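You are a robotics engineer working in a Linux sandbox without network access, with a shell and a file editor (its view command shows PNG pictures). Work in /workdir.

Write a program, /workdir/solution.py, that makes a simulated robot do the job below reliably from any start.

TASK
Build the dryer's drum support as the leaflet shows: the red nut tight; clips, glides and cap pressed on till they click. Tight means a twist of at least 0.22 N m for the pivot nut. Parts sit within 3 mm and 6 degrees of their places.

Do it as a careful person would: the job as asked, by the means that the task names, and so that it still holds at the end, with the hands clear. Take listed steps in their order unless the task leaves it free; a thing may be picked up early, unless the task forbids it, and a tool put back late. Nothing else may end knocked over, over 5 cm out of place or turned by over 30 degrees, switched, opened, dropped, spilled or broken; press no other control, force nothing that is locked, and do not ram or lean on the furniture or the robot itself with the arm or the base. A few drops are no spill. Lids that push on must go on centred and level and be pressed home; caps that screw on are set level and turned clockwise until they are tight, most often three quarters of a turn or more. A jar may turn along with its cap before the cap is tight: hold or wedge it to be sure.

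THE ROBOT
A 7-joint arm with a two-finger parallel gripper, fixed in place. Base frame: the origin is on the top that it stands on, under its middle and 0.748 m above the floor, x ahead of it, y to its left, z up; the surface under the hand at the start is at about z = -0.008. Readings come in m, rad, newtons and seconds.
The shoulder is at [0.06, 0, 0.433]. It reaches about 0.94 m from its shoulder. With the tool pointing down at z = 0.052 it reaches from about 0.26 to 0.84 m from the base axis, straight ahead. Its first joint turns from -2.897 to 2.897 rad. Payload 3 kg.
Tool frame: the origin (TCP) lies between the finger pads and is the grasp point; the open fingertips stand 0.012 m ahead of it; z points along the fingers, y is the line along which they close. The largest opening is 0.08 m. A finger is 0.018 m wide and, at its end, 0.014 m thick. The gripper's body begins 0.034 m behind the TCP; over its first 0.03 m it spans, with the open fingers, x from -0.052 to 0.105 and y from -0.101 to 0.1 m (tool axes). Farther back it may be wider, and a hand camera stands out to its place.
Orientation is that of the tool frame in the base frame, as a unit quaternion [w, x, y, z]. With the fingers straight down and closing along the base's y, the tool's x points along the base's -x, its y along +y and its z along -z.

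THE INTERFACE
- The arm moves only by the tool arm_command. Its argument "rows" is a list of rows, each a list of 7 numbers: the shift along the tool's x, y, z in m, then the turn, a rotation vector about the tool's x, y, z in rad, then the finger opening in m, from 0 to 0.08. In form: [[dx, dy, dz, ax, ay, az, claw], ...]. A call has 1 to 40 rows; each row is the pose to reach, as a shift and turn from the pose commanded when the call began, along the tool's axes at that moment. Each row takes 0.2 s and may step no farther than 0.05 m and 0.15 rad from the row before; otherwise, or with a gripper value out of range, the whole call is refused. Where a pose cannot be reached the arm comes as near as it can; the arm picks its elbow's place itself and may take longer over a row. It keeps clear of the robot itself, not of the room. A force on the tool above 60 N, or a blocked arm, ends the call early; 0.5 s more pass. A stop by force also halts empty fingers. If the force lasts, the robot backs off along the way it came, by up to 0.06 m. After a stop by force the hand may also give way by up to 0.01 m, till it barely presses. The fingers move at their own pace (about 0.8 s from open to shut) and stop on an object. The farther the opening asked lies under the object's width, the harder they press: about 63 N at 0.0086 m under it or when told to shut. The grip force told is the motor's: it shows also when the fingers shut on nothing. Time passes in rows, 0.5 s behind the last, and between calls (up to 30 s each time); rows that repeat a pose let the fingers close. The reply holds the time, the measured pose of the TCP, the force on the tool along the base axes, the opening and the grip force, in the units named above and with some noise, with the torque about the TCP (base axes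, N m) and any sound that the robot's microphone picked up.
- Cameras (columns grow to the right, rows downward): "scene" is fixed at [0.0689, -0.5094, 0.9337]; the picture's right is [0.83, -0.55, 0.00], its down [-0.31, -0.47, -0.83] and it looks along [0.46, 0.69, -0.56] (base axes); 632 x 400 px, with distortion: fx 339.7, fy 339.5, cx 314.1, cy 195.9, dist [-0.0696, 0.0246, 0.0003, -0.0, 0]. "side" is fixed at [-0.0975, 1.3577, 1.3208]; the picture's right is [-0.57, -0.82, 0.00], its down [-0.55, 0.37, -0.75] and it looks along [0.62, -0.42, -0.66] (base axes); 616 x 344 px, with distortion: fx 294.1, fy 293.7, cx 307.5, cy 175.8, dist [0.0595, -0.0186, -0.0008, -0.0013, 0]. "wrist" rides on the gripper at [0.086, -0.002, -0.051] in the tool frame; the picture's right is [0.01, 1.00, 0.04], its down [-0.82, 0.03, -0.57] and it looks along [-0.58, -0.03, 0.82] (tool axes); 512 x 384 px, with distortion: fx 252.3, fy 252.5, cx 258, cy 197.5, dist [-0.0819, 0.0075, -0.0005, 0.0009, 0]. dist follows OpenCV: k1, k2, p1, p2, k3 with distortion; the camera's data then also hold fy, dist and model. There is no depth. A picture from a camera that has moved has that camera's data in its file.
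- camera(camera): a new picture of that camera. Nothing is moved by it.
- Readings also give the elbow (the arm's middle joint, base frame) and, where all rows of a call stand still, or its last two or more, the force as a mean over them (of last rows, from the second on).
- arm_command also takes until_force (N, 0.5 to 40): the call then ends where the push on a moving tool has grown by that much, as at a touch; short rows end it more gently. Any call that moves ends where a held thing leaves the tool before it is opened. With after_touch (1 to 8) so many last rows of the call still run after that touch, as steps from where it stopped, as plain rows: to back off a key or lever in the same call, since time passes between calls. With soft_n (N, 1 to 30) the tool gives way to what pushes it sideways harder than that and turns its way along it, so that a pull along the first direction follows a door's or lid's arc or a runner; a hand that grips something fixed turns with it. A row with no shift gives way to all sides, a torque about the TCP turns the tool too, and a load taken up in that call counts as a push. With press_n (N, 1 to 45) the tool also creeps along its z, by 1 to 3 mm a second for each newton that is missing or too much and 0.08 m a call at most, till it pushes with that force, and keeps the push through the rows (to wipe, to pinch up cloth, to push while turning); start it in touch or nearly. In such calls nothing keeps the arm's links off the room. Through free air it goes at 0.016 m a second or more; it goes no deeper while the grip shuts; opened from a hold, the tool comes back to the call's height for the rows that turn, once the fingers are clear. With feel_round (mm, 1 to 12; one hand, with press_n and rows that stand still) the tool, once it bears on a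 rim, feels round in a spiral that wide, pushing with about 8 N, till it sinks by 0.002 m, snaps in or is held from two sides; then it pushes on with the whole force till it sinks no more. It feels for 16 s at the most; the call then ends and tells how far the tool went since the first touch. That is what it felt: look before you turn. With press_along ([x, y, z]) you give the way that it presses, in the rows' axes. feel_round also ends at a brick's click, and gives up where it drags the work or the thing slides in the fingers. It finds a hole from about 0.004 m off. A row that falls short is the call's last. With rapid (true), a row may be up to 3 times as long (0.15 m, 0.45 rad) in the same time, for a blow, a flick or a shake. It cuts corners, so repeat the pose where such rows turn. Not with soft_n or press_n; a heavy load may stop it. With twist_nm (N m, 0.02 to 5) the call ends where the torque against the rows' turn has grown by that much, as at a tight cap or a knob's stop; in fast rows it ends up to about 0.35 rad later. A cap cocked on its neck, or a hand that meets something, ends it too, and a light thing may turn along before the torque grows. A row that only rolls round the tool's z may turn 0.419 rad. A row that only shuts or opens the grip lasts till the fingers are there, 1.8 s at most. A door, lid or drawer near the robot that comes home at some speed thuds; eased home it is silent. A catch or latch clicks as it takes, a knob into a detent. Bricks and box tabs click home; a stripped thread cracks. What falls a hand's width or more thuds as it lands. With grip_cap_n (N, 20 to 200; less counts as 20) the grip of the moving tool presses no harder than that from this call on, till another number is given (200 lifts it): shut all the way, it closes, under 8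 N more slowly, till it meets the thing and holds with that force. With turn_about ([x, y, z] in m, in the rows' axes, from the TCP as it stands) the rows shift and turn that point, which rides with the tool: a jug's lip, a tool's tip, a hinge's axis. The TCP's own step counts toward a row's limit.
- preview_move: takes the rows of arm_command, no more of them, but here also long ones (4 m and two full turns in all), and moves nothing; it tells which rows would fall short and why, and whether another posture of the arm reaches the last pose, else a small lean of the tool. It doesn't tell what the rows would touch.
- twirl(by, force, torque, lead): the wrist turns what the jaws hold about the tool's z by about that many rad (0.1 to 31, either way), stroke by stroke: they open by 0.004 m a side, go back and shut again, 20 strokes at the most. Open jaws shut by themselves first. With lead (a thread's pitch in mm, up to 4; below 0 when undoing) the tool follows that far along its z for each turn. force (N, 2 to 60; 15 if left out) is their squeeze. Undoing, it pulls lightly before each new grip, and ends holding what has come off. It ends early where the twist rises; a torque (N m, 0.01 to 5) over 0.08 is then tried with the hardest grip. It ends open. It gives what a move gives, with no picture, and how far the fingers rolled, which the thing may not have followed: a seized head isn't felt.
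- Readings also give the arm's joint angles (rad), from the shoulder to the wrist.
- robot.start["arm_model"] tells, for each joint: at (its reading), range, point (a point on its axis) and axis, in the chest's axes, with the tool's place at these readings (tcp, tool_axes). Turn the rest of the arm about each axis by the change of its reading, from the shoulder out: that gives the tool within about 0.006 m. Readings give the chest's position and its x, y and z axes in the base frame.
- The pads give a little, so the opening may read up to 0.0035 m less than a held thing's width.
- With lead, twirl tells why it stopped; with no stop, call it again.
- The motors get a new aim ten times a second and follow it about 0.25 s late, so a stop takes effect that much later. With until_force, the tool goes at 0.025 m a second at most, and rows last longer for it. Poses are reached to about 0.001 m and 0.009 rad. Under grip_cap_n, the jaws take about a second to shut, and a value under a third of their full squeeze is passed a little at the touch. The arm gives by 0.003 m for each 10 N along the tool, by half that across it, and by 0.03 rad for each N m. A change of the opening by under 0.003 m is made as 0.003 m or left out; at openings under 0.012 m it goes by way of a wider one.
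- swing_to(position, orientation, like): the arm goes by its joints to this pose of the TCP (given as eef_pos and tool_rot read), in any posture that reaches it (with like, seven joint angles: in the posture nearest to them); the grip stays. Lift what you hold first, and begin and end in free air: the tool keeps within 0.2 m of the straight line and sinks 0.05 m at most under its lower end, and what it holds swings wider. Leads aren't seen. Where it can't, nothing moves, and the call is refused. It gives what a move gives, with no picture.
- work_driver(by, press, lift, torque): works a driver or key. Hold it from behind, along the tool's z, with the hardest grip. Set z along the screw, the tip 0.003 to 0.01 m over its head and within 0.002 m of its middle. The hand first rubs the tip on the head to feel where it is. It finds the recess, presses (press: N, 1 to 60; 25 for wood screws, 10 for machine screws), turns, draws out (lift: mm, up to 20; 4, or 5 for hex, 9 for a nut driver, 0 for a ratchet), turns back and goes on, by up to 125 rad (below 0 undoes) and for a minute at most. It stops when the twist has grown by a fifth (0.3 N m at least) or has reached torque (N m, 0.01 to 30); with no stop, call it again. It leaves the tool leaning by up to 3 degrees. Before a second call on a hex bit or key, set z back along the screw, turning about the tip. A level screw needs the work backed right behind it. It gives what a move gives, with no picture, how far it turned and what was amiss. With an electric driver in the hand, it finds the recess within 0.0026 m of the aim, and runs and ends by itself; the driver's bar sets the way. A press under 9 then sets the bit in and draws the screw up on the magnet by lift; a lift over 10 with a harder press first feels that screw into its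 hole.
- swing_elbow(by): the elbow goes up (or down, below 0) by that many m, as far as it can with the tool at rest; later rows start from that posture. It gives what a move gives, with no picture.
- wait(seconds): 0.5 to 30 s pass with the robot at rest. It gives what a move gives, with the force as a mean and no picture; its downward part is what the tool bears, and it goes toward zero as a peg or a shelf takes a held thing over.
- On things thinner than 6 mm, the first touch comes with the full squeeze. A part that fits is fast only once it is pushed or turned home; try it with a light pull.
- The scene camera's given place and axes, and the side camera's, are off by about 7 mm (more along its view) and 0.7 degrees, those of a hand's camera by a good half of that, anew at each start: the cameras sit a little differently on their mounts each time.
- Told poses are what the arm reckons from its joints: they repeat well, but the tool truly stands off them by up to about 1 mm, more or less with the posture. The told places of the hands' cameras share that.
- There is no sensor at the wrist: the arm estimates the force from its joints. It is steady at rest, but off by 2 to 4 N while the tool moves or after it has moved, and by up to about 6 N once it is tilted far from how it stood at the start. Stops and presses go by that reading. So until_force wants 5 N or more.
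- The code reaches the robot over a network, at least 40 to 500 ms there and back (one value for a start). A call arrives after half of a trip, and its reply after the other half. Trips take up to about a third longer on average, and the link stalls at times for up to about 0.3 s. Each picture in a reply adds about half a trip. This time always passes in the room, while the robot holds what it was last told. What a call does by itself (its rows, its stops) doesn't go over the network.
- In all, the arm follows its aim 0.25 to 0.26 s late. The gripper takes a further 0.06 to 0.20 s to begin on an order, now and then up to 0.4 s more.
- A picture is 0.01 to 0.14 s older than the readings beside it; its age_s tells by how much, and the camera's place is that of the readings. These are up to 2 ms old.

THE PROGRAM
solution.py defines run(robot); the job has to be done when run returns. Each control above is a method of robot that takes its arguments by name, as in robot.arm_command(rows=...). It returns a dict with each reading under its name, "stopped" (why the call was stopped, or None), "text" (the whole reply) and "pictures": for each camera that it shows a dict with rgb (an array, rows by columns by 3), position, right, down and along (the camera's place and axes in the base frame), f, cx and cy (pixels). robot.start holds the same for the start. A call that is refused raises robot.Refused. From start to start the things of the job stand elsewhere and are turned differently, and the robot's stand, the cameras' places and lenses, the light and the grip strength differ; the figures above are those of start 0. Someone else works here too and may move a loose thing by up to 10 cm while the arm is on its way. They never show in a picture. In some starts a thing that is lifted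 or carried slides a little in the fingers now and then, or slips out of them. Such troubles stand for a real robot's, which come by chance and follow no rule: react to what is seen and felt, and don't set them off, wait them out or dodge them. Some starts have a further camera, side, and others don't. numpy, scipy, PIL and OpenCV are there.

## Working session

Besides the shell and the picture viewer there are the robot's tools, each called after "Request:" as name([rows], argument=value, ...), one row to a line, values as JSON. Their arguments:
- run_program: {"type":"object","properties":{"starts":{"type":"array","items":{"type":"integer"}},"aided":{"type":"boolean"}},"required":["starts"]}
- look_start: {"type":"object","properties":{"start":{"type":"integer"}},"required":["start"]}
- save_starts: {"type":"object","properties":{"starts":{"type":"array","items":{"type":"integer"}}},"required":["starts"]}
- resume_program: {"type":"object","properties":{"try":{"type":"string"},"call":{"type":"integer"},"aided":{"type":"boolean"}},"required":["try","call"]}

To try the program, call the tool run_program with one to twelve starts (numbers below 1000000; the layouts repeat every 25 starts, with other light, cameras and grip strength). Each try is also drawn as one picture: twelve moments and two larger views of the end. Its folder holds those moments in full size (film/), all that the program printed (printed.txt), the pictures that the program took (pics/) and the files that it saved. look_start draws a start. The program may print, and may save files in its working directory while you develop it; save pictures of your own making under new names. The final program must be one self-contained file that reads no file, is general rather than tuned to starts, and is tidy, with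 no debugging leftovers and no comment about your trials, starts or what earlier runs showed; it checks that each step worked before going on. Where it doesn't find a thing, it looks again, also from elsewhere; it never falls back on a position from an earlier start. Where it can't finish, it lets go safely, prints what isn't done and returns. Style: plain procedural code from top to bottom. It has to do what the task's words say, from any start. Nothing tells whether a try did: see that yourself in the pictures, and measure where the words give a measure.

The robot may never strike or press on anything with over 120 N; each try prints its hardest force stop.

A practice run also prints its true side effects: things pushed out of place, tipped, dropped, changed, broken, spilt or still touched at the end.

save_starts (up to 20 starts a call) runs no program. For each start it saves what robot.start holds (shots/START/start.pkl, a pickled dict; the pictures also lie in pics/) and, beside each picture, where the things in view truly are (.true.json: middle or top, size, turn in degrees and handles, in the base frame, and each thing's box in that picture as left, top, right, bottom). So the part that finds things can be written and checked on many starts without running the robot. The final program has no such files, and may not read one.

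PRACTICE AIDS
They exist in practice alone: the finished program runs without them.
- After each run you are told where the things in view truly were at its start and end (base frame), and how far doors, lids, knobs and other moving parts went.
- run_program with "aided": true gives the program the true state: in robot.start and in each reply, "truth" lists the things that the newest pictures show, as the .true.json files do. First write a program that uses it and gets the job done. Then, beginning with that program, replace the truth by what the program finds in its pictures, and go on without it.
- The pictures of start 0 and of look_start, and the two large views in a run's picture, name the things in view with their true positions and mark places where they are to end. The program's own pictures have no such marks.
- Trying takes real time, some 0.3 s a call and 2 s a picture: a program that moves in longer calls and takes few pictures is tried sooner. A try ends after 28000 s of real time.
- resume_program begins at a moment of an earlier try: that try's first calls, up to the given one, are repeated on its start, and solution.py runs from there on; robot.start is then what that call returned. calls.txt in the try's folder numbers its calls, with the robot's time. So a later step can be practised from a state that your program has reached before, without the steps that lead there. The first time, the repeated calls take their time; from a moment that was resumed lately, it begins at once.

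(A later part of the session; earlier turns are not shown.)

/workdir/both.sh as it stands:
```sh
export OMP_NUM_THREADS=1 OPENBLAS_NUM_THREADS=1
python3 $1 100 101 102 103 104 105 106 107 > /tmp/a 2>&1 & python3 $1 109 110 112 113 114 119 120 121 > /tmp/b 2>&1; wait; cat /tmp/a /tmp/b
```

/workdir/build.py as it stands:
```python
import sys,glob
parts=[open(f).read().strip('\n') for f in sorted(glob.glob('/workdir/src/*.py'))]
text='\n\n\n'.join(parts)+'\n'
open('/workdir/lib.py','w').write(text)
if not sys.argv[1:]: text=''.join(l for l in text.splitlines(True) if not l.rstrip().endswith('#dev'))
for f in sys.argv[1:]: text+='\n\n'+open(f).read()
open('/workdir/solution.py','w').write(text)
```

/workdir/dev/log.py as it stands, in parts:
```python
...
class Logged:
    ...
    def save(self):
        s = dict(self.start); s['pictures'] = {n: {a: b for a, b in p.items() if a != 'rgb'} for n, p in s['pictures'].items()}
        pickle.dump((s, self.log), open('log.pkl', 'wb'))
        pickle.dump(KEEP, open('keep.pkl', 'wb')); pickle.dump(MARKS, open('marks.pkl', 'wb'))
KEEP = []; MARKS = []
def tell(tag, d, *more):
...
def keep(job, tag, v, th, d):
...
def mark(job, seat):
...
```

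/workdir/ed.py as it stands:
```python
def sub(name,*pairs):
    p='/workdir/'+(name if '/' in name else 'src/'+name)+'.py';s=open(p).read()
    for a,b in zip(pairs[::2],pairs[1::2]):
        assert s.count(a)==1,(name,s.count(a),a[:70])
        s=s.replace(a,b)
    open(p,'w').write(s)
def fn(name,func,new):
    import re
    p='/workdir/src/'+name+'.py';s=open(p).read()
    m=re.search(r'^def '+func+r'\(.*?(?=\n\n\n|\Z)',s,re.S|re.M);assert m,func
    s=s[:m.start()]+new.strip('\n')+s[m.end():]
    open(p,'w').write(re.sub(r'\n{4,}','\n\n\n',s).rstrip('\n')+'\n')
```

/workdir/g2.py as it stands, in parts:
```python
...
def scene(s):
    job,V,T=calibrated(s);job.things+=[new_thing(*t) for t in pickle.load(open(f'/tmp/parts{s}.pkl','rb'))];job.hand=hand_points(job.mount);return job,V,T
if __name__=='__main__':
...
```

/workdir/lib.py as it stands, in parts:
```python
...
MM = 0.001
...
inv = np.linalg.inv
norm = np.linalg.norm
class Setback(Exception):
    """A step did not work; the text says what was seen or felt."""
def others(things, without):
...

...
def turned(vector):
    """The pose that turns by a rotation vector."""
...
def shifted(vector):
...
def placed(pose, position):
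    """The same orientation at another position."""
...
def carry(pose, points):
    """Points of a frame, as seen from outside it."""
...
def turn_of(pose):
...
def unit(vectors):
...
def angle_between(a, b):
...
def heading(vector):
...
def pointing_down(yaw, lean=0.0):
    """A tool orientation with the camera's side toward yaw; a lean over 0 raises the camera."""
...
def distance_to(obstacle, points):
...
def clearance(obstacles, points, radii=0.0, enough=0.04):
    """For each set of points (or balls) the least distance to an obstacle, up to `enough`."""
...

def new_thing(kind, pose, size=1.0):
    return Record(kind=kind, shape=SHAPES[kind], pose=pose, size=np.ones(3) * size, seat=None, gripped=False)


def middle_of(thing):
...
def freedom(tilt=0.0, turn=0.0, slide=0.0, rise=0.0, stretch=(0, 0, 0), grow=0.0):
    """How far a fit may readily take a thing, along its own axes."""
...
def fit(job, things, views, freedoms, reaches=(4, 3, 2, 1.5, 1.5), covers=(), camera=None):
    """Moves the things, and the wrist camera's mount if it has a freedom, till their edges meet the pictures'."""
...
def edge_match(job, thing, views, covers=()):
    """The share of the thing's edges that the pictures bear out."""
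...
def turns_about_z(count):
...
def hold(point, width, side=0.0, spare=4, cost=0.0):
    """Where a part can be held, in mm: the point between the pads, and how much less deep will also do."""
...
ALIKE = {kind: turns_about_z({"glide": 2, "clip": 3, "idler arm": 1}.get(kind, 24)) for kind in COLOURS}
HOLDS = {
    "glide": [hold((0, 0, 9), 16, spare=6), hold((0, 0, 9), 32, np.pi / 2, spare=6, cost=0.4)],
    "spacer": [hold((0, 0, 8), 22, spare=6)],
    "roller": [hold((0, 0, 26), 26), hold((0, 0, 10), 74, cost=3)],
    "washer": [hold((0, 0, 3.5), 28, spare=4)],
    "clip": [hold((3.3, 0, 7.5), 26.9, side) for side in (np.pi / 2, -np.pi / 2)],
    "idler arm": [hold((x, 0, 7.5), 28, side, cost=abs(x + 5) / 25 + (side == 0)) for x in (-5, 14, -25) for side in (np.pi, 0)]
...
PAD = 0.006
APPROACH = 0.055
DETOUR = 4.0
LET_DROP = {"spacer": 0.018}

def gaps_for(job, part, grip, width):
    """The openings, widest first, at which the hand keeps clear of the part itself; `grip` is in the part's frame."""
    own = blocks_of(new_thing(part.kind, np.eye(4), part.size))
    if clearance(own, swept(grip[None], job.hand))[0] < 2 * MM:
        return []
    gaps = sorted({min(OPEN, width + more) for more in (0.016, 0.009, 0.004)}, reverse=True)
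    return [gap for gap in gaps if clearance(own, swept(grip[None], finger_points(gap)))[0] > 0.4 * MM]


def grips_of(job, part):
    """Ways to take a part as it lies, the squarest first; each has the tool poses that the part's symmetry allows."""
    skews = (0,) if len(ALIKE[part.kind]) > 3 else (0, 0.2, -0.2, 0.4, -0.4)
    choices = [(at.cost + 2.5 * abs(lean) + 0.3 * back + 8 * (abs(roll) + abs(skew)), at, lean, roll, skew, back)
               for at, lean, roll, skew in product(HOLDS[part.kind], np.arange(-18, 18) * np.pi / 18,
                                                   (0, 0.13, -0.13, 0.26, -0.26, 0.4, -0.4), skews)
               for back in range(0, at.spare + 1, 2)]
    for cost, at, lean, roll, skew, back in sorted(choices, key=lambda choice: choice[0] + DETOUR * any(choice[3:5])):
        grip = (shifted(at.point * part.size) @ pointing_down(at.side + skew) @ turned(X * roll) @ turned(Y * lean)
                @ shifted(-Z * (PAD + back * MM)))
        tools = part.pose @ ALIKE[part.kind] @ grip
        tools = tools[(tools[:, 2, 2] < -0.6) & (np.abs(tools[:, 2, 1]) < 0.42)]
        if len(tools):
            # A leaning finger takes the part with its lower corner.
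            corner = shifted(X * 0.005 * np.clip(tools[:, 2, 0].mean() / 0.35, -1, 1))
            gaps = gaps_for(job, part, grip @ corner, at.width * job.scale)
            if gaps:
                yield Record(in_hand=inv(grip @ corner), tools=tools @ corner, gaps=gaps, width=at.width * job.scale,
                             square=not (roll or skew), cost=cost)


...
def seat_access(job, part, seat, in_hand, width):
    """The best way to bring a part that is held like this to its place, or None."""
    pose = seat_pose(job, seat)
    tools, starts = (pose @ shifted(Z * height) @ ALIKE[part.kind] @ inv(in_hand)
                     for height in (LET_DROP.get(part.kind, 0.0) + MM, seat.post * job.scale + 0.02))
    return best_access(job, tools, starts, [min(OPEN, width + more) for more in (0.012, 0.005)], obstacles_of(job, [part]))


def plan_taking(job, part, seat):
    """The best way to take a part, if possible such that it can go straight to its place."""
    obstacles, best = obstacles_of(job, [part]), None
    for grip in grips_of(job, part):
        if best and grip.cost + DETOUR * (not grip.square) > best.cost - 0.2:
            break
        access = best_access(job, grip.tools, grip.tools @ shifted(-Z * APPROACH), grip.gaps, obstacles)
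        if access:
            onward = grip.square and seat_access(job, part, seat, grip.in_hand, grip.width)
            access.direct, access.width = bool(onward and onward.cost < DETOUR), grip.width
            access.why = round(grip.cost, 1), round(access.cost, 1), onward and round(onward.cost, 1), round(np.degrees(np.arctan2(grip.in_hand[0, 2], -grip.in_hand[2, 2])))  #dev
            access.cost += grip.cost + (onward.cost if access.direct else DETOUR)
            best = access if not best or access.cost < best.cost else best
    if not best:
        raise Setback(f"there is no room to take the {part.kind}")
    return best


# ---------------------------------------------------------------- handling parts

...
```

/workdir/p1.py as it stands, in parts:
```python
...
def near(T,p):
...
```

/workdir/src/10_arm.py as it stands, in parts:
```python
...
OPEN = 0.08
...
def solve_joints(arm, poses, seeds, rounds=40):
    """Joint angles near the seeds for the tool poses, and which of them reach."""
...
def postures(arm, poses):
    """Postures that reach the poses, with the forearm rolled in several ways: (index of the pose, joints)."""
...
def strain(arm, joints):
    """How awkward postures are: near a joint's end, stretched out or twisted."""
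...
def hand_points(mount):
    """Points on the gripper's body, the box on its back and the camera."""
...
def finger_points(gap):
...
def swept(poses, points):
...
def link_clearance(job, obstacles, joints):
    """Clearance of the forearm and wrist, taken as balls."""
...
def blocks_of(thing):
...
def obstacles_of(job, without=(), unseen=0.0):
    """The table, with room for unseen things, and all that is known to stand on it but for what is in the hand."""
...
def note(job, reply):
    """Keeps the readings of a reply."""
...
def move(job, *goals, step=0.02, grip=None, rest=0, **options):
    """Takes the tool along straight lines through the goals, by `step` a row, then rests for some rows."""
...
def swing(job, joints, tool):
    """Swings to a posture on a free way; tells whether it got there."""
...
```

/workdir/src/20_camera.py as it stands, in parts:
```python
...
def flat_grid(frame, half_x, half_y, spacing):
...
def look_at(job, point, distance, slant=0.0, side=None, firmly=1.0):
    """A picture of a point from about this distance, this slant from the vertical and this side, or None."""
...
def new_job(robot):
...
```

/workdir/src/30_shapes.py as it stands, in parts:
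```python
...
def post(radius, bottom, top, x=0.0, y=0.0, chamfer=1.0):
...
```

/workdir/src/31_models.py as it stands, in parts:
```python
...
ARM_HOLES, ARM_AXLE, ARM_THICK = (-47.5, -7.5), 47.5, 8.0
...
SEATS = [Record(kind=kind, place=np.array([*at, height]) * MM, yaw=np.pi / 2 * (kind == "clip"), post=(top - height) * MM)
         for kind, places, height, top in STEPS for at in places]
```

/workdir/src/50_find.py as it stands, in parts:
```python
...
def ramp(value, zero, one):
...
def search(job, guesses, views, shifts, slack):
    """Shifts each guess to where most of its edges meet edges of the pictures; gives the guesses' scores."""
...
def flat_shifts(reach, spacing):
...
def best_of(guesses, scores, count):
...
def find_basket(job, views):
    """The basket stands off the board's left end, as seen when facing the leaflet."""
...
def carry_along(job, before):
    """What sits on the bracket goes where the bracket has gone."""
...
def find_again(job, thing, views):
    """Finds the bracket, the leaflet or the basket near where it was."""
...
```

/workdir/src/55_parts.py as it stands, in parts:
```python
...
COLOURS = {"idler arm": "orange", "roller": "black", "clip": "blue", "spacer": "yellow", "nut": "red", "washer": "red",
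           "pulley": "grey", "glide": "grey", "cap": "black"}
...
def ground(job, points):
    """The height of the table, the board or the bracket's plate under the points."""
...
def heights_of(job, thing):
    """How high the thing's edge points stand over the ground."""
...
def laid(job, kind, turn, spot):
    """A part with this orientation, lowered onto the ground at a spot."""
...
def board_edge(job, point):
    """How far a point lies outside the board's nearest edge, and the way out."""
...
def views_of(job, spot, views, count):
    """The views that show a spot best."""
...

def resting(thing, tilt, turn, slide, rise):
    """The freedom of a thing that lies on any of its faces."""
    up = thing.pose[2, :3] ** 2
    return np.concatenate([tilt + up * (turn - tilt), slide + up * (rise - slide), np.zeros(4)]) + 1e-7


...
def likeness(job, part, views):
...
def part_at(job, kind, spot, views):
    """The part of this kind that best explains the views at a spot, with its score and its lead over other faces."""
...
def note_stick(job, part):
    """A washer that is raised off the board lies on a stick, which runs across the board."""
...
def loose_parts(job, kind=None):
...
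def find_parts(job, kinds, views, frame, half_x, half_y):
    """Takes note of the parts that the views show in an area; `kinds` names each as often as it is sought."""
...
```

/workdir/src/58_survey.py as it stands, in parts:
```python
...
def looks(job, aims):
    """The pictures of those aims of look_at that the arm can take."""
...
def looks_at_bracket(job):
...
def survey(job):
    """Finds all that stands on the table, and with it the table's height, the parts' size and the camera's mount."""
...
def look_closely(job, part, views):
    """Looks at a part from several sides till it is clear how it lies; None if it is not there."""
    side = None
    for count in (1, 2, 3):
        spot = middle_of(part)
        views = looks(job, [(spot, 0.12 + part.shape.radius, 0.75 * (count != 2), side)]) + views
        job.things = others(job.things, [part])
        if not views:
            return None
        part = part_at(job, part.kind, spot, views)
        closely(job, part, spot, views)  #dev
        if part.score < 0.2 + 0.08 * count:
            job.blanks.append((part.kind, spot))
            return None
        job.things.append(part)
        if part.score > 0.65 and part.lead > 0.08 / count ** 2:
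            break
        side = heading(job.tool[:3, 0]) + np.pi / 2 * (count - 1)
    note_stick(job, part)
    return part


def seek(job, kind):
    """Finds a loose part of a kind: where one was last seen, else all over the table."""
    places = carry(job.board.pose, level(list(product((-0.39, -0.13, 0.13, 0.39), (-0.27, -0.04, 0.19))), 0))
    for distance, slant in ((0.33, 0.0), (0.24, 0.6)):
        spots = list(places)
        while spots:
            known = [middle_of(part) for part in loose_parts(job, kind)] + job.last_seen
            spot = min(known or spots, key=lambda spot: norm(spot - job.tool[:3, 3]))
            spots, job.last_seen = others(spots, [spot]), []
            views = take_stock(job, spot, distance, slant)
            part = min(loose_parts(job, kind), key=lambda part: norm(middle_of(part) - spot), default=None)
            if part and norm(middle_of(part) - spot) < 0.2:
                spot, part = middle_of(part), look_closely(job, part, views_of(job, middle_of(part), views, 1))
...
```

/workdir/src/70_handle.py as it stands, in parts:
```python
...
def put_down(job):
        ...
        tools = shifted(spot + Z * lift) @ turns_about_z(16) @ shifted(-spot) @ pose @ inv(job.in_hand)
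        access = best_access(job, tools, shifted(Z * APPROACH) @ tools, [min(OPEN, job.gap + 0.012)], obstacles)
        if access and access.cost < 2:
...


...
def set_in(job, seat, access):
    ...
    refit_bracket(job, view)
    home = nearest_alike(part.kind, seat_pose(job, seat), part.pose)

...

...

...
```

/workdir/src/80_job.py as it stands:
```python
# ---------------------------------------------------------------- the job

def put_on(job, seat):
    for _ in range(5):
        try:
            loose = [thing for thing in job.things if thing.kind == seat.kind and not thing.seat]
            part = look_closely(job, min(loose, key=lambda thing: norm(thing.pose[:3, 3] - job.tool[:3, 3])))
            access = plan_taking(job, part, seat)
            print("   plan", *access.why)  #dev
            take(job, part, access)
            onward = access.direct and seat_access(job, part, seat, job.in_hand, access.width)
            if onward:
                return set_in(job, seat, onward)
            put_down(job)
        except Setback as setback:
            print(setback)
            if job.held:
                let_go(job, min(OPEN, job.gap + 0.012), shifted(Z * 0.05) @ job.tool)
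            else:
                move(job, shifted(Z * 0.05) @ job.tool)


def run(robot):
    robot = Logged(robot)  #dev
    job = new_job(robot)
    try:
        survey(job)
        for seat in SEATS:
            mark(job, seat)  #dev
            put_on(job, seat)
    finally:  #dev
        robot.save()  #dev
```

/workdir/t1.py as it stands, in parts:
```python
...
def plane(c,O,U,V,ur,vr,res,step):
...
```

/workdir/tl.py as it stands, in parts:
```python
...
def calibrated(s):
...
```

```bash
cd /workdir && python3 - <<'E'
from ed import *
sub('58_survey','''    side = None
    for count in (1, 2, 3):''','''    side, first = None, middle_of(part)
    for count in (1, 2, 3):''','''        if not views:
            return None
        part = part_at(job, part.kind, spot, views)
        closely(job, part, spot, views)  #dev
        if part.score < 0.2 + 0.08 * count:
            job.blanks.append((part.kind, spot))
''','''        part = part_at(job, part.kind, spot, views) if views else part
        closely(job, part, spot, views)  #dev
        if not views or part.score < 0.2 + 0.08 * count:
            job.blanks.append((part.kind, first))
''','''        spots = list(places)
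        while spots:
            known = [middle_of(part) for part in loose_parts(job, kind)] + job.last_seen
''','''        spots, job.blanks = list(places), []
        while spots and len(job.blanks) < 8:
            known = job.last_seen or [middle_of(part) for part in loose_parts(job, kind)]
''')
sub('60_plan','''hold((3.3, 0, 7.5), 26.9, side) for''','''hold((3.3, 0, 7.5), 26.9, side, spare=6) for''')
fn('60_plan','gaps_for','''
def orientations(kind):
    """Holds with the hand's lean, roll and skew against the part, the squarest first."""
    skews = (0,) if len(ALIKE[kind]) > 3 else (0, 0.25, -0.25, 0.45, -0.45)
    choices = [Record(hold=at, lean=step * np.pi / 36, roll=roll, skew=skew, square=not (roll or skew),
                      cost=at.cost + 0.22 * abs(step) + 0.6 * (step % 2) + 8 * (abs(roll) + abs(skew)))
               for at, step, roll, skew in product(HOLDS[kind], range(-36, 36), (0, 0.13, -0.13, 0.26, -0.26, 0.4, -0.4), skews)]
    return sorted(choices, key=lambda choice: choice.cost + DETOUR * (not choice.square))
''')
fn('60_plan','grips_of','''
def grip_access(job, part, choice, obstacles):
    """The best way to take a part with this orientation of the hand, or None."""
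    at, width = choice.hold, choice.hold.width * job.scale
    square, askew = (shifted(at.point * part.size) @ pointing_down(at.side + skew) @ turned(X * roll) @ turned(Y * choice.lean)
                     for roll, skew in ((0, 0), (choice.roll, choice.skew)))
    frames = part.pose @ ALIKE[part.kind] @ askew
    frames = frames[(frames[:, 2, 2] < -0.55) & (np.abs(frames[:, 2, 1]) < 0.42)]
    if not len(frames):
        return None
    # A leaning finger best takes the part with its lower corner.
    corner = 0.005 * np.clip(frames[:, 2, 0].mean() / 0.35, -1, 1)
    asides = [(corner, 0.0)] + [(aside, 1.5) for aside in (-0.006, 0.006) if abs(aside - corner) > 0.003]
    backs = range(0, at.spare + 1, 2)
    shifts = np.array([shifted((aside, 0, -PAD - back * MM)) for (aside, _), back in product(asides, backs)])
    costs = np.array([cost + 0.3 * back for (_, cost), back in product(asides, backs)])
    own = blocks_of(new_thing(part.kind, np.eye(4), part.size))
    fits = clearance(own, swept(askew @ shifts, job.hand)) > 2 * MM
    gaps = [gap for gap in sorted({min(OPEN, width + more) for more in (0.016, 0.009, 0.004)}, reverse=True)
            if clearance(own, swept(askew @ shifts[:1], finger_points(gap)))[0] > 0.4 * MM]
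    if not gaps or not fits.any():
        return None
    tools = (frames[:, None] @ shifts[fits]).reshape(-1, 4, 4)
    access = best_access(job, tools, tools @ shifted(-Z * APPROACH), gaps, width, obstacles, np.tile(costs[fits], len(frames)))
    if access:
        access.in_hand, access.width = inv(square @ shifts[fits][access.index % fits.sum()]), width
    return access
''')
fn('60_plan','best_access','''
def tightness(room):
    return 1.5 * (1 - room / 0.015) ** 2 + 6 * ramp(room, 4 * MM, 0)


def best_access(job, tools, starts, gaps, width, obstacles, costs=0.0):
    """The best of these tool poses that the hand can go to in a straight line from its start, or None.

    The fingers need room at one of the gaps, and on their way from there to the width.
    """
    fingers = np.array([clearance(obstacles, swept(tools, finger_points(gap)), enough=MM) > 0.4 * MM for gap in gaps + [width]])
    stretch = norm(tools[:, :3, 3] - 0.21 * tools[:, :3, 2] - job.arm.shoulder, axis=1)
    room = np.where(fingers[:-1].any(axis=0) & fingers[-1] & (stretch < 0.815), 0.015, 0)
    for share in (0, 0.15, 0.35, 0.65, 1):
        free = room > 0
        if free.any():
            poses = tools[free] + share * (starts[free] - tools[free])
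            room[free] = np.minimum(room[free], clearance(obstacles, swept(poses, job.hand), enough=0.015))
    narrower = fingers.argmax(axis=0)
    costs = costs + 0.4 * narrower
    free = np.array([k for k in np.argsort(costs + tightness(room)) if room[k] > 0])
    if not len(free):
        return None
    free = free[np.unique(tools[free, :3, :3].round(3), axis=0, return_index=True)[1]]
    index, joints = postures(job.arm, tools[free])
    if not len(index):
        return None
    index = free[index]
    before, reached = solve_joints(job.arm, starts[index], joints)
    room = np.minimum(room[index], link_clearance(job, obstacles, joints) - 3 * MM)
    costs = (costs[index] + tightness(room) + np.maximum(strain(job.arm, joints), strain(job.arm, before))
             + 0.05 * np.abs(before - job.joints).max(axis=1))
    for failed in job.failed:
        costs += 1.5 * (np.abs(before - failed).max(axis=1) < 0.2)
    costs[~reached | (room <= 0)] = np.inf
    best = np.argmin(costs)
    if costs[best] == np.inf:
        return None
    return Record(index=index[best], tool=tools[index[best]], start=starts[index[best]], joints=before[best],
                  room=room[best],  #dev
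                  cost=costs[best], gap=gaps[narrower[index[best]]])
''')
fn('60_plan','seat_pose','''
def base_of(job, seat):
    """The thing that bears a seat's post."""
    arms = [thing for thing in job.things if thing.kind == "idler arm" and thing.seat]
    return arms[0] if arms and seat.kind in ("pulley", "cap") else job.bracket


def seat_pose(job, seat):
    base = base_of(job, seat)
    return base.pose @ placed(turned(Z * seat.yaw), (seat.place - (base.seat.place if base.seat else 0)) * job.scale)
''')
sub('60_plan','''    return best_access(job, tools, starts, [min(OPEN, width + more) for more in (0.012, 0.005)], obstacles_of(job, [part]))''',
'''    gaps = [min(OPEN, width + more) for more in (0.012, 0.005)]
    access = best_access(job, tools, starts, gaps, gaps[-1], obstacles_of(job, [part]))
    return access if access and access.cost < DETOUR else None''')
fn('60_plan','plan_taking','''
def plan_taking(job, part, seat):
    """The best way to take a part, if possible such that it can go straight to its place."""
    obstacles, best = obstacles_of(job, [part]), None
    obstacles = [one for one in obstacles if distance_to(one, middle_of(part)) < 0.17 or one.half.max() > 0.1]
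    for choice in orientations(part.kind):
        if best and choice.cost + DETOUR * (not choice.square) > best.cost - 0.2:
            break
        access = grip_access(job, part, choice, obstacles)
        if access and (not best or access.cost + choice.cost < best.cost):
            onward = choice.square and seat_access(job, part, seat, access.in_hand, access.width)
            access.why = *np.degrees([choice.lean, choice.roll, choice.skew]).round().astype(int), (carry(access.in_hand, choice.hold.point * job.scale) * 1e3).round(), f"room {access.room * 1e3:.0f}", round(access.cost, 1), onward and round(onward.cost, 1)  #dev
            access.direct = bool(onward)
            access.cost += choice.cost + (onward.cost if onward else DETOUR)
            best = access if not best or access.cost < best.cost else best
    if not best:
        raise Setback(f"there is no room to take the {part.kind}")
    return best
''')
open('/workdir/src/70_handle.py','w').write('''# ---------------------------------------------------------------- taking, holding and putting down

def go_to(job, access):
    """Swings to the start of an access, with the fingers at its gap if they are empty."""
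    job.tried = access.joints
    if not job.held and abs(job.gap - access.gap) > MM:
        move(job, grip=access.gap, rest=1)
    if not swing(job, access.joints, access.start):
        raise Setback("the arm found no free way")
    job.way_back = access.start


def check_hold(job):
    """Raises a setback if the fingers no longer hold the part."""
    if job.gap < 0.4 * job.width:
        part, job.held = job.held, None
        job.things, job.last_seen = others(job.things, [part]), [job.tool[:3, 3] * (1, 1, 0) + Z * job.table]
        raise Setback(f"the {part.kind} has slipped out of the fingers")


def take(job, part, access):
    """Grips a part and lifts it."""
    go_to(job, access)
    view, planned = take_view(job), part.pose
    fit(job, [part], [view], [resting(part, 0.005, 0.05, 0.003, 0.0005)], (6, 4, 3, 2, 1.5), job.things)
    keep(job, "pre", view, [part], inv(planned) @ part.pose)  #dev
    if not views_of(job, middle_of(part), [view], 1):
        part.pose = planned
    elif likeness(job, part, [view]) < 0.35:
        raise Setback(f"the {part.kind} is no longer where it was")
    tool = part.pose @ inv(planned) @ access.tool
    move(job, tool @ shifted(-Z * 0.035), tool, step=0.01, until_force=10)
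    tell("at", inv(tool) @ job.tool)  #dev
    short = carry(inv(job.tool), tool[:3, 3])
    if norm(short) > 0.005:
        raise Setback(f"the hand stopped short of the {part.kind}")
    move(job, grip=0, rest=2)
    if abs(job.gap + MM - access.width) > 0.005:
        move(job, grip=access.gap, rest=2)
        raise Setback(f"the fingers did not close well on the {part.kind}")
    job.held, job.width, job.in_hand = part, access.width, shifted(short * (1, 0, 1)) @ access.in_hand
    job.first_hold, part.gripped = job.in_hand, True
    move(job, shifted(Z * 0.002) @ tool @ shifted(-Z * 0.005), access.start, step=0.012)
    check_hold(job)


def look_in_hand(job, view):
    """Finds how the held part sits in the fingers, also if it has slid or swivelled between them."""
    check_hold(job)
    part, across = job.held, view.tool[:3, 1]
    part.pose = view.tool @ job.in_hand
    fit(job, [part], [view], [resting(part, 0.015, 0.03, 0.0006, 0.0006, across)], (5, 3, 2, 1.5))
    match = edge_match(job, part, [view])
    if match < 0.7:
        pads = view.tool @ shifted(Z * PAD)
        guesses = [new_thing(part.kind, pads @ turned(Y * swivel) @ inv(pads) @ view.tool @ job.in_hand, part.size, True)
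                   for swivel in np.arange(-7, 8) * 0.09]
        shifts = flat_shifts(0.012, MM) @ view.tool[:3, [0, 2, 1]].T
        for guess in best_of(guesses, search(job, guesses, [view], shifts, 2), 4):
            fit(job, [guess], [view], [resting(guess, 0.03, 0.1, 0.003, 0.0006, across)], (5, 4, 3, 2, 1.5))
            if edge_match(job, guess, [view]) - 0.07 > match:
                part.pose, match = guess.pose, edge_match(job, guess, [view]) - 0.07
    keep(job, "hand", view, [part], shifted(-Z * PAD) @ inv(view.tool) @ part.pose @ inv(job.in_hand) @ shifted(Z * PAD))  #dev
    job.in_hand = inv(view.tool) @ part.pose
    slip = job.in_hand @ inv(job.first_hold)
    if match < 0.35 or norm(turn_of(slip)) > 0.45 or norm(carry(slip, Z * PAD) - Z * PAD) > 0.008:
        raise Setback(f"the {part.kind} does not sit well in the fingers")


def let_go(job, gap, away):
    """Opens the fingers and draws the hand back."""
    part = job.held
    part.pose, part.gripped, job.held = job.tool @ job.in_hand, False, None
    move(job, grip=gap, rest=2)
    move(job, away)


def free_spots(job, part):
    """Level places within easy reach that have room all round, the best first."""
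    spots = flat_grid(job.board.pose @ shifted(Z * 0.025), 0.46, 0.22, 0.02).reshape(-1, 3)
    spots = spots[[abs(board_edge(job, spot)[0]) > part.shape.radius + 0.025 for spot in spots]]
    obstacles = obstacles_of(job, [job.board])[1:]
    room = clearance(obstacles, spots[:, None] - Z * 0.01, enough=0.15) - part.shape.radius
    above = clearance(obstacles, spots[:, None] + Z * 0.05, enough=0.14)
    out = norm((spots - job.arm.shoulder)[:, :2], axis=1)
    costs = (8 * np.maximum(0, np.abs(out - 0.5) - 0.12) - 30 * np.minimum(room, 0.06) - 15 * above
             + norm(spots - job.tool[:3, 3], axis=1))
    return spots[room > 0.02][np.argsort(costs[room > 0.02])][:12:4]


def put_down(job):
    """Sets the held part down at a free spot, as nearly upright as the hand can lean."""
    part, obstacles, gap = job.held, obstacles_of(job), min(OPEN, job.gap + 0.014)
    hanging = pointing_down(0) @ job.in_hand
    axis, angle = unit(np.cross(hanging[:3, 2], Z)), angle_between(hanging[:3, 2], Z)
    for turn, spot in product(np.append(np.arange(min(angle, 0.9), 0, -0.08), 0), free_spots(job, part)):
        pose = laid(job, part.kind, turned(axis * turn) @ hanging, spot).pose
        tips = carry(pose @ inv(job.in_hand), finger_points(gap))
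        lift = max(0.0, (ground(job, tips) - tips[:, 2]).max() + MM)
        tools = shifted(spot + Z * lift) @ turns_about_z(16) @ shifted(-spot) @ pose @ inv(job.in_hand)
        access = best_access(job, tools, shifted(Z * APPROACH) @ tools, [gap], gap, obstacles)
        if access and access.cost < 2:
            break
    else:
        raise Setback(f"there is no room to put the {part.kind} down")
    print("   down", np.degrees([angle, turn]).round(), spot.round(3), round(lift, 4))  #dev
    go_to(job, access)
    move(job, access.tool, step=0.01, until_force=7)
    let_go(job, gap, access.start)
    job.last_seen = [spot]
''')
open('/workdir/src/75_mount.py','w').write('''# ---------------------------------------------------------------- mounting parts

PRESSED = ("glide", "clip", "cap")
SEATED = 0.0025
NUT_TORQUE, NUT_LEAD, NUT_TRAVEL = 0.35, 1.25, 0.007


def nearest_alike(kind, pose, like):
    """The pose, turned as the part's symmetry allows to come nearest to another."""
    if len(ALIKE[kind]) > 3:
        return pose @ turned(Z * heading((inv(pose) @ like)[:3, 0]))
    return min(pose @ ALIKE[kind], key=lambda one: norm(turn_of(inv(one) @ like)))


def refit_seat(job, seat, view):
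    """Fits the bracket, and the idler arm if it bears the seat, to a close view; tells whether that worked."""
    before, base = job.bracket.pose, base_of(job, seat)
    fit(job, [job.bracket], [view], [freedom(0.003, 0.01, 0.002, 0.0005)], (6, 4, 3, 2, 1.5), job.things)
    carry_along(job, before)
    keep(job, "bracket", view, [job.bracket], inv(before) @ job.bracket.pose)  #dev
    if base.seat:
        before = base.pose  #dev
        fit(job, [base], [view], [freedom(0, 0.01, 0.0005)], (4, 3, 2, 1.5), job.things)
        keep(job, "base", view, [base], inv(before) @ base.pose)  #dev
    return edge_match(job, job.bracket, [view], job.things) > 0.5


def line_up(job, seat):
    """Brings the held part over its post, checked by a look at both; gives the access and the part's place."""
    for _ in range(4):
        access = seat_access(job, job.held, seat, job.in_hand, job.width)
        if not access:
            break
        go_to(job, access)
        view = take_view(job)
        look_in_hand(job, view)
        if not refit_seat(job, seat, view):
            job.failed.append(access.joints)
            find_again(job, job.bracket, looks_at_bracket(job) + [view])
            continue
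        home = nearest_alike(seat.kind, seat_pose(job, seat), job.held.pose)
        off = inv(home) @ job.held.pose
        if norm(off[:2, 3]) < 0.01 and norm(turn_of(off)) < 0.12:
            return access, home
    raise Setback(f"the {seat.kind} cannot be brought to its place as it is held")


def push(job, force, *goals, rest=8, **options):
    """Presses along the bracket's posts."""
    along = -job.tool[:3, :3].T @ job.bracket.pose[:3, 2]
    return move(job, *goals, rest=rest, press_n=force, press_along=along.tolist(), **options)


def press_till_click(job):
    for force in (25, 45):
        if not job.clicked:
            push(job, force)


def thread(job, seat, home):
    """Lowers the held part onto its post, feeling round where it bears; tells whether it went down."""
    def tool_at(height, turn=0.0):
        return home @ placed(turned(Z * turn), Z * height) @ inv(job.in_hand)

    def height():
        check_hold(job)
        tell("off", inv(home) @ job.tool @ job.in_hand)  #dev
        return (inv(home) @ job.tool @ job.in_hand)[2, 3]

    top, lowest = seat.post * job.scale, LET_DROP.get(seat.kind, -MM)
    down = lowest + 0.005 + NUT_TRAVEL * (seat.kind == "nut")
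    move(job, tool_at(top + 0.012), tool_at(top + 0.004), step=0.006)
    move(job, tool_at(top + 0.002), tool_at(lowest), step=0.004, until_force=7)
    for spiral in (4, 0, 6):
        now = height()
        if job.clicked or now < down:
            return True
        if spiral:
            push(job, 10, feel_round=spiral)
        else:
            push(job, 10, *(tool_at(now, 0.05 * np.sin(k * np.pi / 6)) for k in range(25)), rest=0)
    return job.clicked or height() < down


def set_in(job, seat):
    """Puts the held part on its post, presses it if it is to click, and lets go."""
    for _ in range(3):
        access, home = line_up(job, seat)
        job.clicked = False
        if thread(job, seat, home) or move(job, access.start, step=0.01, until_force=12)["stopped"]:
            break
        job.failed.append(access.joints)
    else:
        raise Setback(f"the {seat.kind} did not go onto its post")
    if seat.kind in PRESSED and not job.clicked:
        press_till_click(job)
        push(job, 2, rest=5)
    let_go(job, access.gap, shifted(home[:3, 2] * APPROACH) @ job.tool)


def height_on_post(job, part, seat):
    """By a look, how high a part stands over its place; raises a setback if it is not on its post."""
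    part.seat, views = seat, [take_view(job)]
    for side in (1.5, 1.5, None):
        if not refit_seat(job, seat, views[0]) and len(views) > 1:
            find_again(job, job.bracket, looks_at_bracket(job) + views)
        part.pose = home = nearest_alike(part.kind, seat_pose(job, seat), part.pose)
        guesses = [new_thing(part.kind, home, part.size) for _ in range(2)]
        search(job, guesses[1:], views, np.outer(np.arange(SEATED, seat.post * job.scale, MM), home[:3, 2]), 2)
        covers = others(job.things, [part])
        for guess in guesses:
            fit(job, [guess], views, [freedom(0.02, 0.03, 0.0005, 0.002)], (5, 4, 3, 2, 1.5), covers)
        matches = [edge_match(job, guess, views, covers) for guess in guesses]
        part.pose = guesses[np.argmax(matches)].pose
        keep(job, "after", views[0], [part], inv(home) @ part.pose)  #dev
        height = (inv(home) @ part.pose)[2, 3]
        if max(matches) > (0.45 if side is None else 0.6):
            return height
        if side:
            views = looks(job, [(middle_of(part), 0.16, 0.75, heading(job.tool[:3, 0]) + side)]) + views
    job.things, job.last_seen = others(job.things, [part]), [middle_of(part)]
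    raise Setback(f"the {part.kind} is not on its post")


def reach_over(job, part, depth, gap, sweep):
    """Brings the upright hand down over a part on its post, till the fingertips are this deep under its top."""
    top = ARM_THICK * MM if part.kind == "idler arm" else part.shape.height
    axis = placed(nearest_alike(part.kind, seat_pose(job, part.seat), part.pose), carry(part.pose, Z * top * job.scale))
    tools = axis @ shifted(Z * (0.012 - depth)) @ turns_about_z(24) @ pointing_down(0)
    obstacles = obstacles_of(job, [part, job.bracket])
    if sweep and clearance(obstacles, swept(tools, job.hand)).min() < 0:
        raise Setback(f"there is no room to turn the {part.kind}")
    access = best_access(job, tools, tools @ shifted(-Z * APPROACH), [gap], gap, obstacles)
    if not access:
        raise Setback(f"the hand cannot get over the {part.kind}")
    go_to(job, access)
    move(job, access.tool, step=0.01, until_force=7)


def press_home(job, part):
    """Presses on a part's top with the fingertips, which straddle a post that stands out."""
    reach_over(job, part, MM, 0.0 if part.kind in ("glide", "cap") else 0.0145 * job.scale, False)
    if part.kind in PRESSED and not job.clicked:
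        press_till_click(job)
        if not job.clicked:
            move(job, job.tool @ shifted(Z * 0.002), step=0.001, rest=3)
    else:
        push(job, 20)
    push(job, 2, rest=5)
    move(job, job.way_back)


def screw_down(job, part, cocked):
    """Turns the nut, back first if it is cocked, till the twist rises; tells whether it did."""
    reach_over(job, part, 0.007, job.width + 0.012, True)
    if cocked:
        note(job, job.robot.twirl(by=-4, force=20, lead=-NUT_LEAD))
    for _ in range(4):
        stopped = note(job, job.robot.twirl(by=25, force=20, torque=NUT_TORQUE, lead=NUT_LEAD))["stopped"]
        if stopped:
            break
    move(job, grip=job.width + 0.016, rest=1)
    move(job, job.tool @ shifted(-Z * APPROACH))
    job.way_back = None
    return "torque asked" in str(stopped)


def make_fast(job, part, seat):
    """Works on a part that is on its post till it is down, has clicked if it is pressed, and is tight if it is the nut."""
    fast = job.clicked if part.kind in PRESSED else part.kind != "nut"
    for attempt in range(4):
        height = height_on_post(job, part, seat)
        if height < SEATED and fast:
            return True
        if attempt == 3:
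            return False
        if part.kind == "nut":
            fast = screw_down(job, part, fast)
        else:
            press_home(job, part)
            fast |= job.clicked
''')
open('/workdir/src/80_job.py','w').write('''# ---------------------------------------------------------------- the job

def draw_back(job):
    """Takes the hand back out the way that it went in."""
    move(job, rest=3)
    if job.way_back is not None:
        move(job, job.way_back, step=0.01, until_force=25)


def put_on(job, seat):
    """One step of the leaflet, begun anew after each setback; tells whether it is done."""
    job.failed, job.tried = [], job.joints
    for _ in range(10):
        try:
            if job.held:
                check_hold(job)
                put_down(job)
            part = next((thing for thing in job.things if thing.seat is seat), None)
            if not part:
                part = seek(job, seat.kind)
                access = plan_taking(job, part, seat)
                print("   plan", *access.why)  #dev
                take(job, part, access)
                if not access.direct:
                    continue
                set_in(job, seat)
            return make_fast(job, part, seat)
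        except (Setback, job.robot.Refused) as setback:
            print(f"Setback: {setback}.")
            job.failed.append(job.tried)
            draw_back(job)
    return False


def clear_hands(job):
    """Sets down what is still held and lifts the hand away."""
    if job.held:
        drop = heights_of(job, new_thing(job.held.kind, job.tool @ job.in_hand, job.scale)).min()
        move(job, shifted(-Z * drop) @ job.tool, until_force=7)
        let_go(job, job.gap + 0.014, shifted(Z * APPROACH) @ job.tool)
    if not look_at(job, job.tool[:3, 3] * (1, 1, 0), 0.35):
        move(job, shifted(Z * 0.05) @ job.tool, until_force=10)


def run(robot):
    job, todo = new_job(robot), list(SEATS)
    try:
        survey(job)
        while todo and put_on(job, todo[0]):
            todo.pop(0)
        clear_hands(job)
    except (Setback, robot.Refused) as setback:
        print(f"Stopped: {setback}.")
    print("Not done: " + ", ".join(seat.kind for seat in todo) if todo else "The drum support is built.")
''')
sub('40_fit',"def new_thing(kind, pose, size=1.0):","def new_thing(kind, pose, size=1.0, gripped=False):","gripped=False)\n","gripped=gripped)\n")
sub('55_parts','''def resting(thing, tilt, turn, slide, rise):
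    """The freedom of a thing that lies on any of its faces."""
    up = thing.pose[2, :3] ** 2''','''def resting(thing, tilt, turn, slide, rise, normal=Z):
    """The freedom of a thing that rests with any of its faces against a plane."""
    up = (normal @ thing.pose[:3, :3]) ** 2''')
open('/workdir/dev/log.py','a').write('''
CLOSE = []
def state(job):
    return (job.robot.n, job.mount, job.table, job.white, job.scale, [(t.kind, t.pose, t.size, [k for k, x in enumerate(SEATS) if x is t.seat]) for t in job.things])
def restore(job, st):
    _, job.mount, job.table, job.white, job.scale, th = st
    job.things = [new_thing(k, np.array(p), np.array(s)) for k, p, s, _ in th]
    for t, x in zip(job.things, th):
        t.seat = SEATS[x[3][0]] if x[3] else None
        if t.kind in ('board', 'bracket', 'leaflet', 'basket'): setattr(job, t.kind, t)
    job.hand = hand_points(job.mount); job.unseen = 0.035
def closely(job, part, spot, views):
    CLOSE.append((state(job), part.kind, spot, [(v.n, v.gap) for v in views], part.pose))
    print(f'   close@{job.robot.n}', len(views), (middle_of(part) * 1e3).round(), part.pose[2, :3].round(2), round(part.score, 2), round(part.lead, 2))
_tv, _po, _run = take_view, put_on, run
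def take_view(job):
    v = _tv(job); v.n = job.robot.n; return v
def put_on(job, seat):
    mark(job, seat); return _po(job, seat)
def run(robot):
    import sys, io, traceback
    robot = Logged(robot); real = sys.stdout; sys.stdout = buf = io.StringIO()
    try: _run(robot)
    except Exception: print('CRASH', traceback.format_exc()[-700:].replace('\\n', ' | '))
    finally:
        sys.stdout = real; robot.save(); open('dev.txt', 'w').write(buf.getvalue())
        print('\\n'.join(l[:110 if l[0] != 'C' else 800] for l in buf.getvalue().split('\\n') if l[:1].isupper())[-900:])
''')
E
python3 build.py dev/log.py
cat > g1.py <<'E'
from p1 import *
import os
for s in [int(a) for a in sys.argv[1:]] or SV:
    job,V,T=calibrated(s);t0=time.time();job.hand=hand_points(job.mount)
    if not os.path.exists(f'/tmp/parts{s}.pkl'):
        job.things.append(find_basket(job,V[:7]));b=job.things[-1];d=inv(job.board.pose)@b.pose;print('   basket',d[:2,3].round(3),round(heading(d[:,0]),2),b.size.round(2),round(edge_match(job,b,V[:7],job.things),2))
        P=find_parts(job,[x.kind for x in SEATS],V[3:],job.board.pose,.52,.38)
        pickle.dump([(t.kind,t.pose,t.size) for t in job.things[4:]],open(f'/tmp/parts{s}.pkl','wb'))
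    else: job.things+=[new_thing(*t) for t in pickle.load(open(f'/tmp/parts{s}.pkl','rb'))];P=[t for t in job.things if t.kind in COLOURS]
    out=[];t1=time.time()
    for seat in SEATS:
        if not loose_parts(job,seat.kind): continue
        p=loose_parts(job,seat.kind)[0];note_stick(job,p)
        t,d=near(T,middle_of(p));e=np.degrees(np.arccos(np.clip(p.pose[2,2],-1,1)))-t['tilt']
        if KIND.get(t['name'])!=p.kind or d>.005 or abs(e)>5: out.append(f'[{p.kind} {d:.3f} {e:.0f}]')
        t2=time.time()
        try:
            a=plan_taking(job,p,seat)
            if a.cost>2.5 and abs(e)<5: out.append(f'{p.kind}'+(f'({t["tilt"]})' if t['tilt'] else '')+' '+' '.join(map(str,a.why))+(f' {time.time()-t2:.0f}s' if time.time()-t2>5 else '')+';')
        except Setback: out.append(f'{p.kind} NONE {p.pose[:2,3].round(2)} {t["tilt"]} {time.time()-t2:.0f}s;')
        p.pose=seat_pose(job,seat);p.seat=seat
        if p.kind=='nut': out.append('sweep %.0f'%(1e3*clearance(obstacles_of(job,[p]),swept(p.pose@shifted(Z*(.017*job.scale+.005))@turns_about_z(24)@pointing_down(0),job.hand)).min()))
    print(s,len(P),*out,round(t1-t0),round(time.time()-t1))
E
rm /tmp/parts*.pkl; time sh both.sh g1.py
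```

```text
   basket [-0.491  0.132] -0.0 [1.02 0.97 0.96] 0.91
100 14 spacer 0 -7 0 [-0.  0. 12.] room 9 2.2 False; washer 45 0 0 [-5.  0.  8.] room 6 1.3 0.1; sweep 9 17 9
   basket [-0.507  0.132] -0.0 [1.01 0.96 0.94] 0.85
101 14 [glide 0.001 90] clip 50 0 0 [-5. -0. 12.] room 2 6.7 0.2; sweep 7 cap(180) -140 0 0 [-5.  0.  8.] room 10 0.8 None; 17 11
   basket [-0.488  0.13 ] -0.0 [1.02 1.07 1.09] 0.87
102 14 glide 30 0 0 [-5. -0.  6.] room 6 0.6 0.2; glide -10 0 0 [-6.  0.  6.] room 6 2.5 0.7; spacer 30 0 0 [-5.  0. 10.] room 6 2.3 0.0; sweep 3 cap -15 0 0 [-6.  0.  8.] room 7 2.9 0.2; 17 7
   basket [-0.509  0.129] -0.0 [1.03 1.09 0.98] 0.85
103 14 washer 40 0 0 [-5. -0.  8.] room 5 1.4 0.1; sweep 6 13 6
   basket [-0.494  0.132] -0.0 [0.89 0.97 0.97] 0.82
104 13 washer 40 0 0 [-5. -0.  6.] room 4 0.8 0.1; sweep 5 30 5
   basket [-0.491  0.132] -0.0 [1.01 0.98 0.93] 0.9
105 14 glide(90) -50 0 0 [-5.  0.  6.] room 9 0.4 None; spacer 30 0 0 [-5.  0.  8.] room 7 1.3 0.1; sweep 8 17 9
   basket [-0.511  0.131] -0.0 [1.05 1.04 1.01] 0.91
106 14 sweep 9 14 4
   basket [-0.489  0.131] 0.0 [1.   1.04 0.99] 0.85
107 14 spacer(90) -60 7 0 [-5.  0. 12.] room 5 3.0 False; washer 40 0 0 [-5. -0.  8.] room 13 0.8 0.1; [idler arm 0.005 -16] sweep 10 [cap 0.001 -180] 26 9
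   basket [-0.492  0.131] -0.0 [1.01 1.02 1.01] 0.86
109 14 sweep 9 19 5
   basket [-0.492  0.132] -0.01 [0.95 0.95 1.  ] 0.85
110 14 washer 40 0 0 [-5.  0.  8.] room 11 0.9 0.0; clip(36) 50 0 0 [-5.  0. 12.] room 15 2.1 0.1; sweep 8 13 7
   basket [-0.504  0.131] -0.0 [0.99 1.03 0.93] 0.85
112 14 sweep 5 20 6
   basket [-0.492  0.132] 0.0 [0.99 0.98 1.  ] 0.9
113 14 glide 30 0 0 [-5. -0.  6.] room 5 0.8 0.4; sweep 7 14 5
   basket [-0.509  0.132] -0.01 [1.06 1.08 0.98] 0.84
114 14 glide(90) -60 0 0 [-5.  0.  8.] room 15 0.9 None; spacer 5 -7 0 [ 6.  0. 12.] room 4 4.5 False 6s; clip(29) -20 0 0 [ 4. -0. 10.] room 15 1.7 0.1; clip(28) 30 0 0 [-1. -0.  8.] room 15 1.5 0.1; sweep 8 17 12
   basket [-0.494  0.133] -0.0 [0.93 1.02 1.06] 0.86
119 14 [glide 0.001 90] sweep 9 21 6
   basket [-0.493  0.132] -0.01 [0.93 1.03 1.07] 0.81
120 14 clip 30 0 0 [-5.  0.  8.] room 12 2.0 0.1; idler arm 0 0 0 [-0. -0.  6.] room 15 0.1 0.1; sweep 8 21 7
   basket [-0.492  0.132] -0.0 [0.99 1.04 0.95] 0.9
121 14 glide(90) -60 0 0 [-5. -0.  6.] room 11 0.3 None; sweep 9 26 7
real	3m30.040s
user	6m42.883s
sys	0m1.530s
```

```bash
cd /workdir && sed -i "s/pickle.dump(KEEP, open('keep.pkl', 'wb'));/pickle.dump(KEEP, open('keep.pkl', 'wb')); pickle.dump(CLOSE, open('close.pkl', 'wb'));/" dev/log.py && python3 build.py dev/log.py && python3 -m pyflakes solution.py 2>&1 | head
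```

```text
python3.13: No module named pyflakes
```

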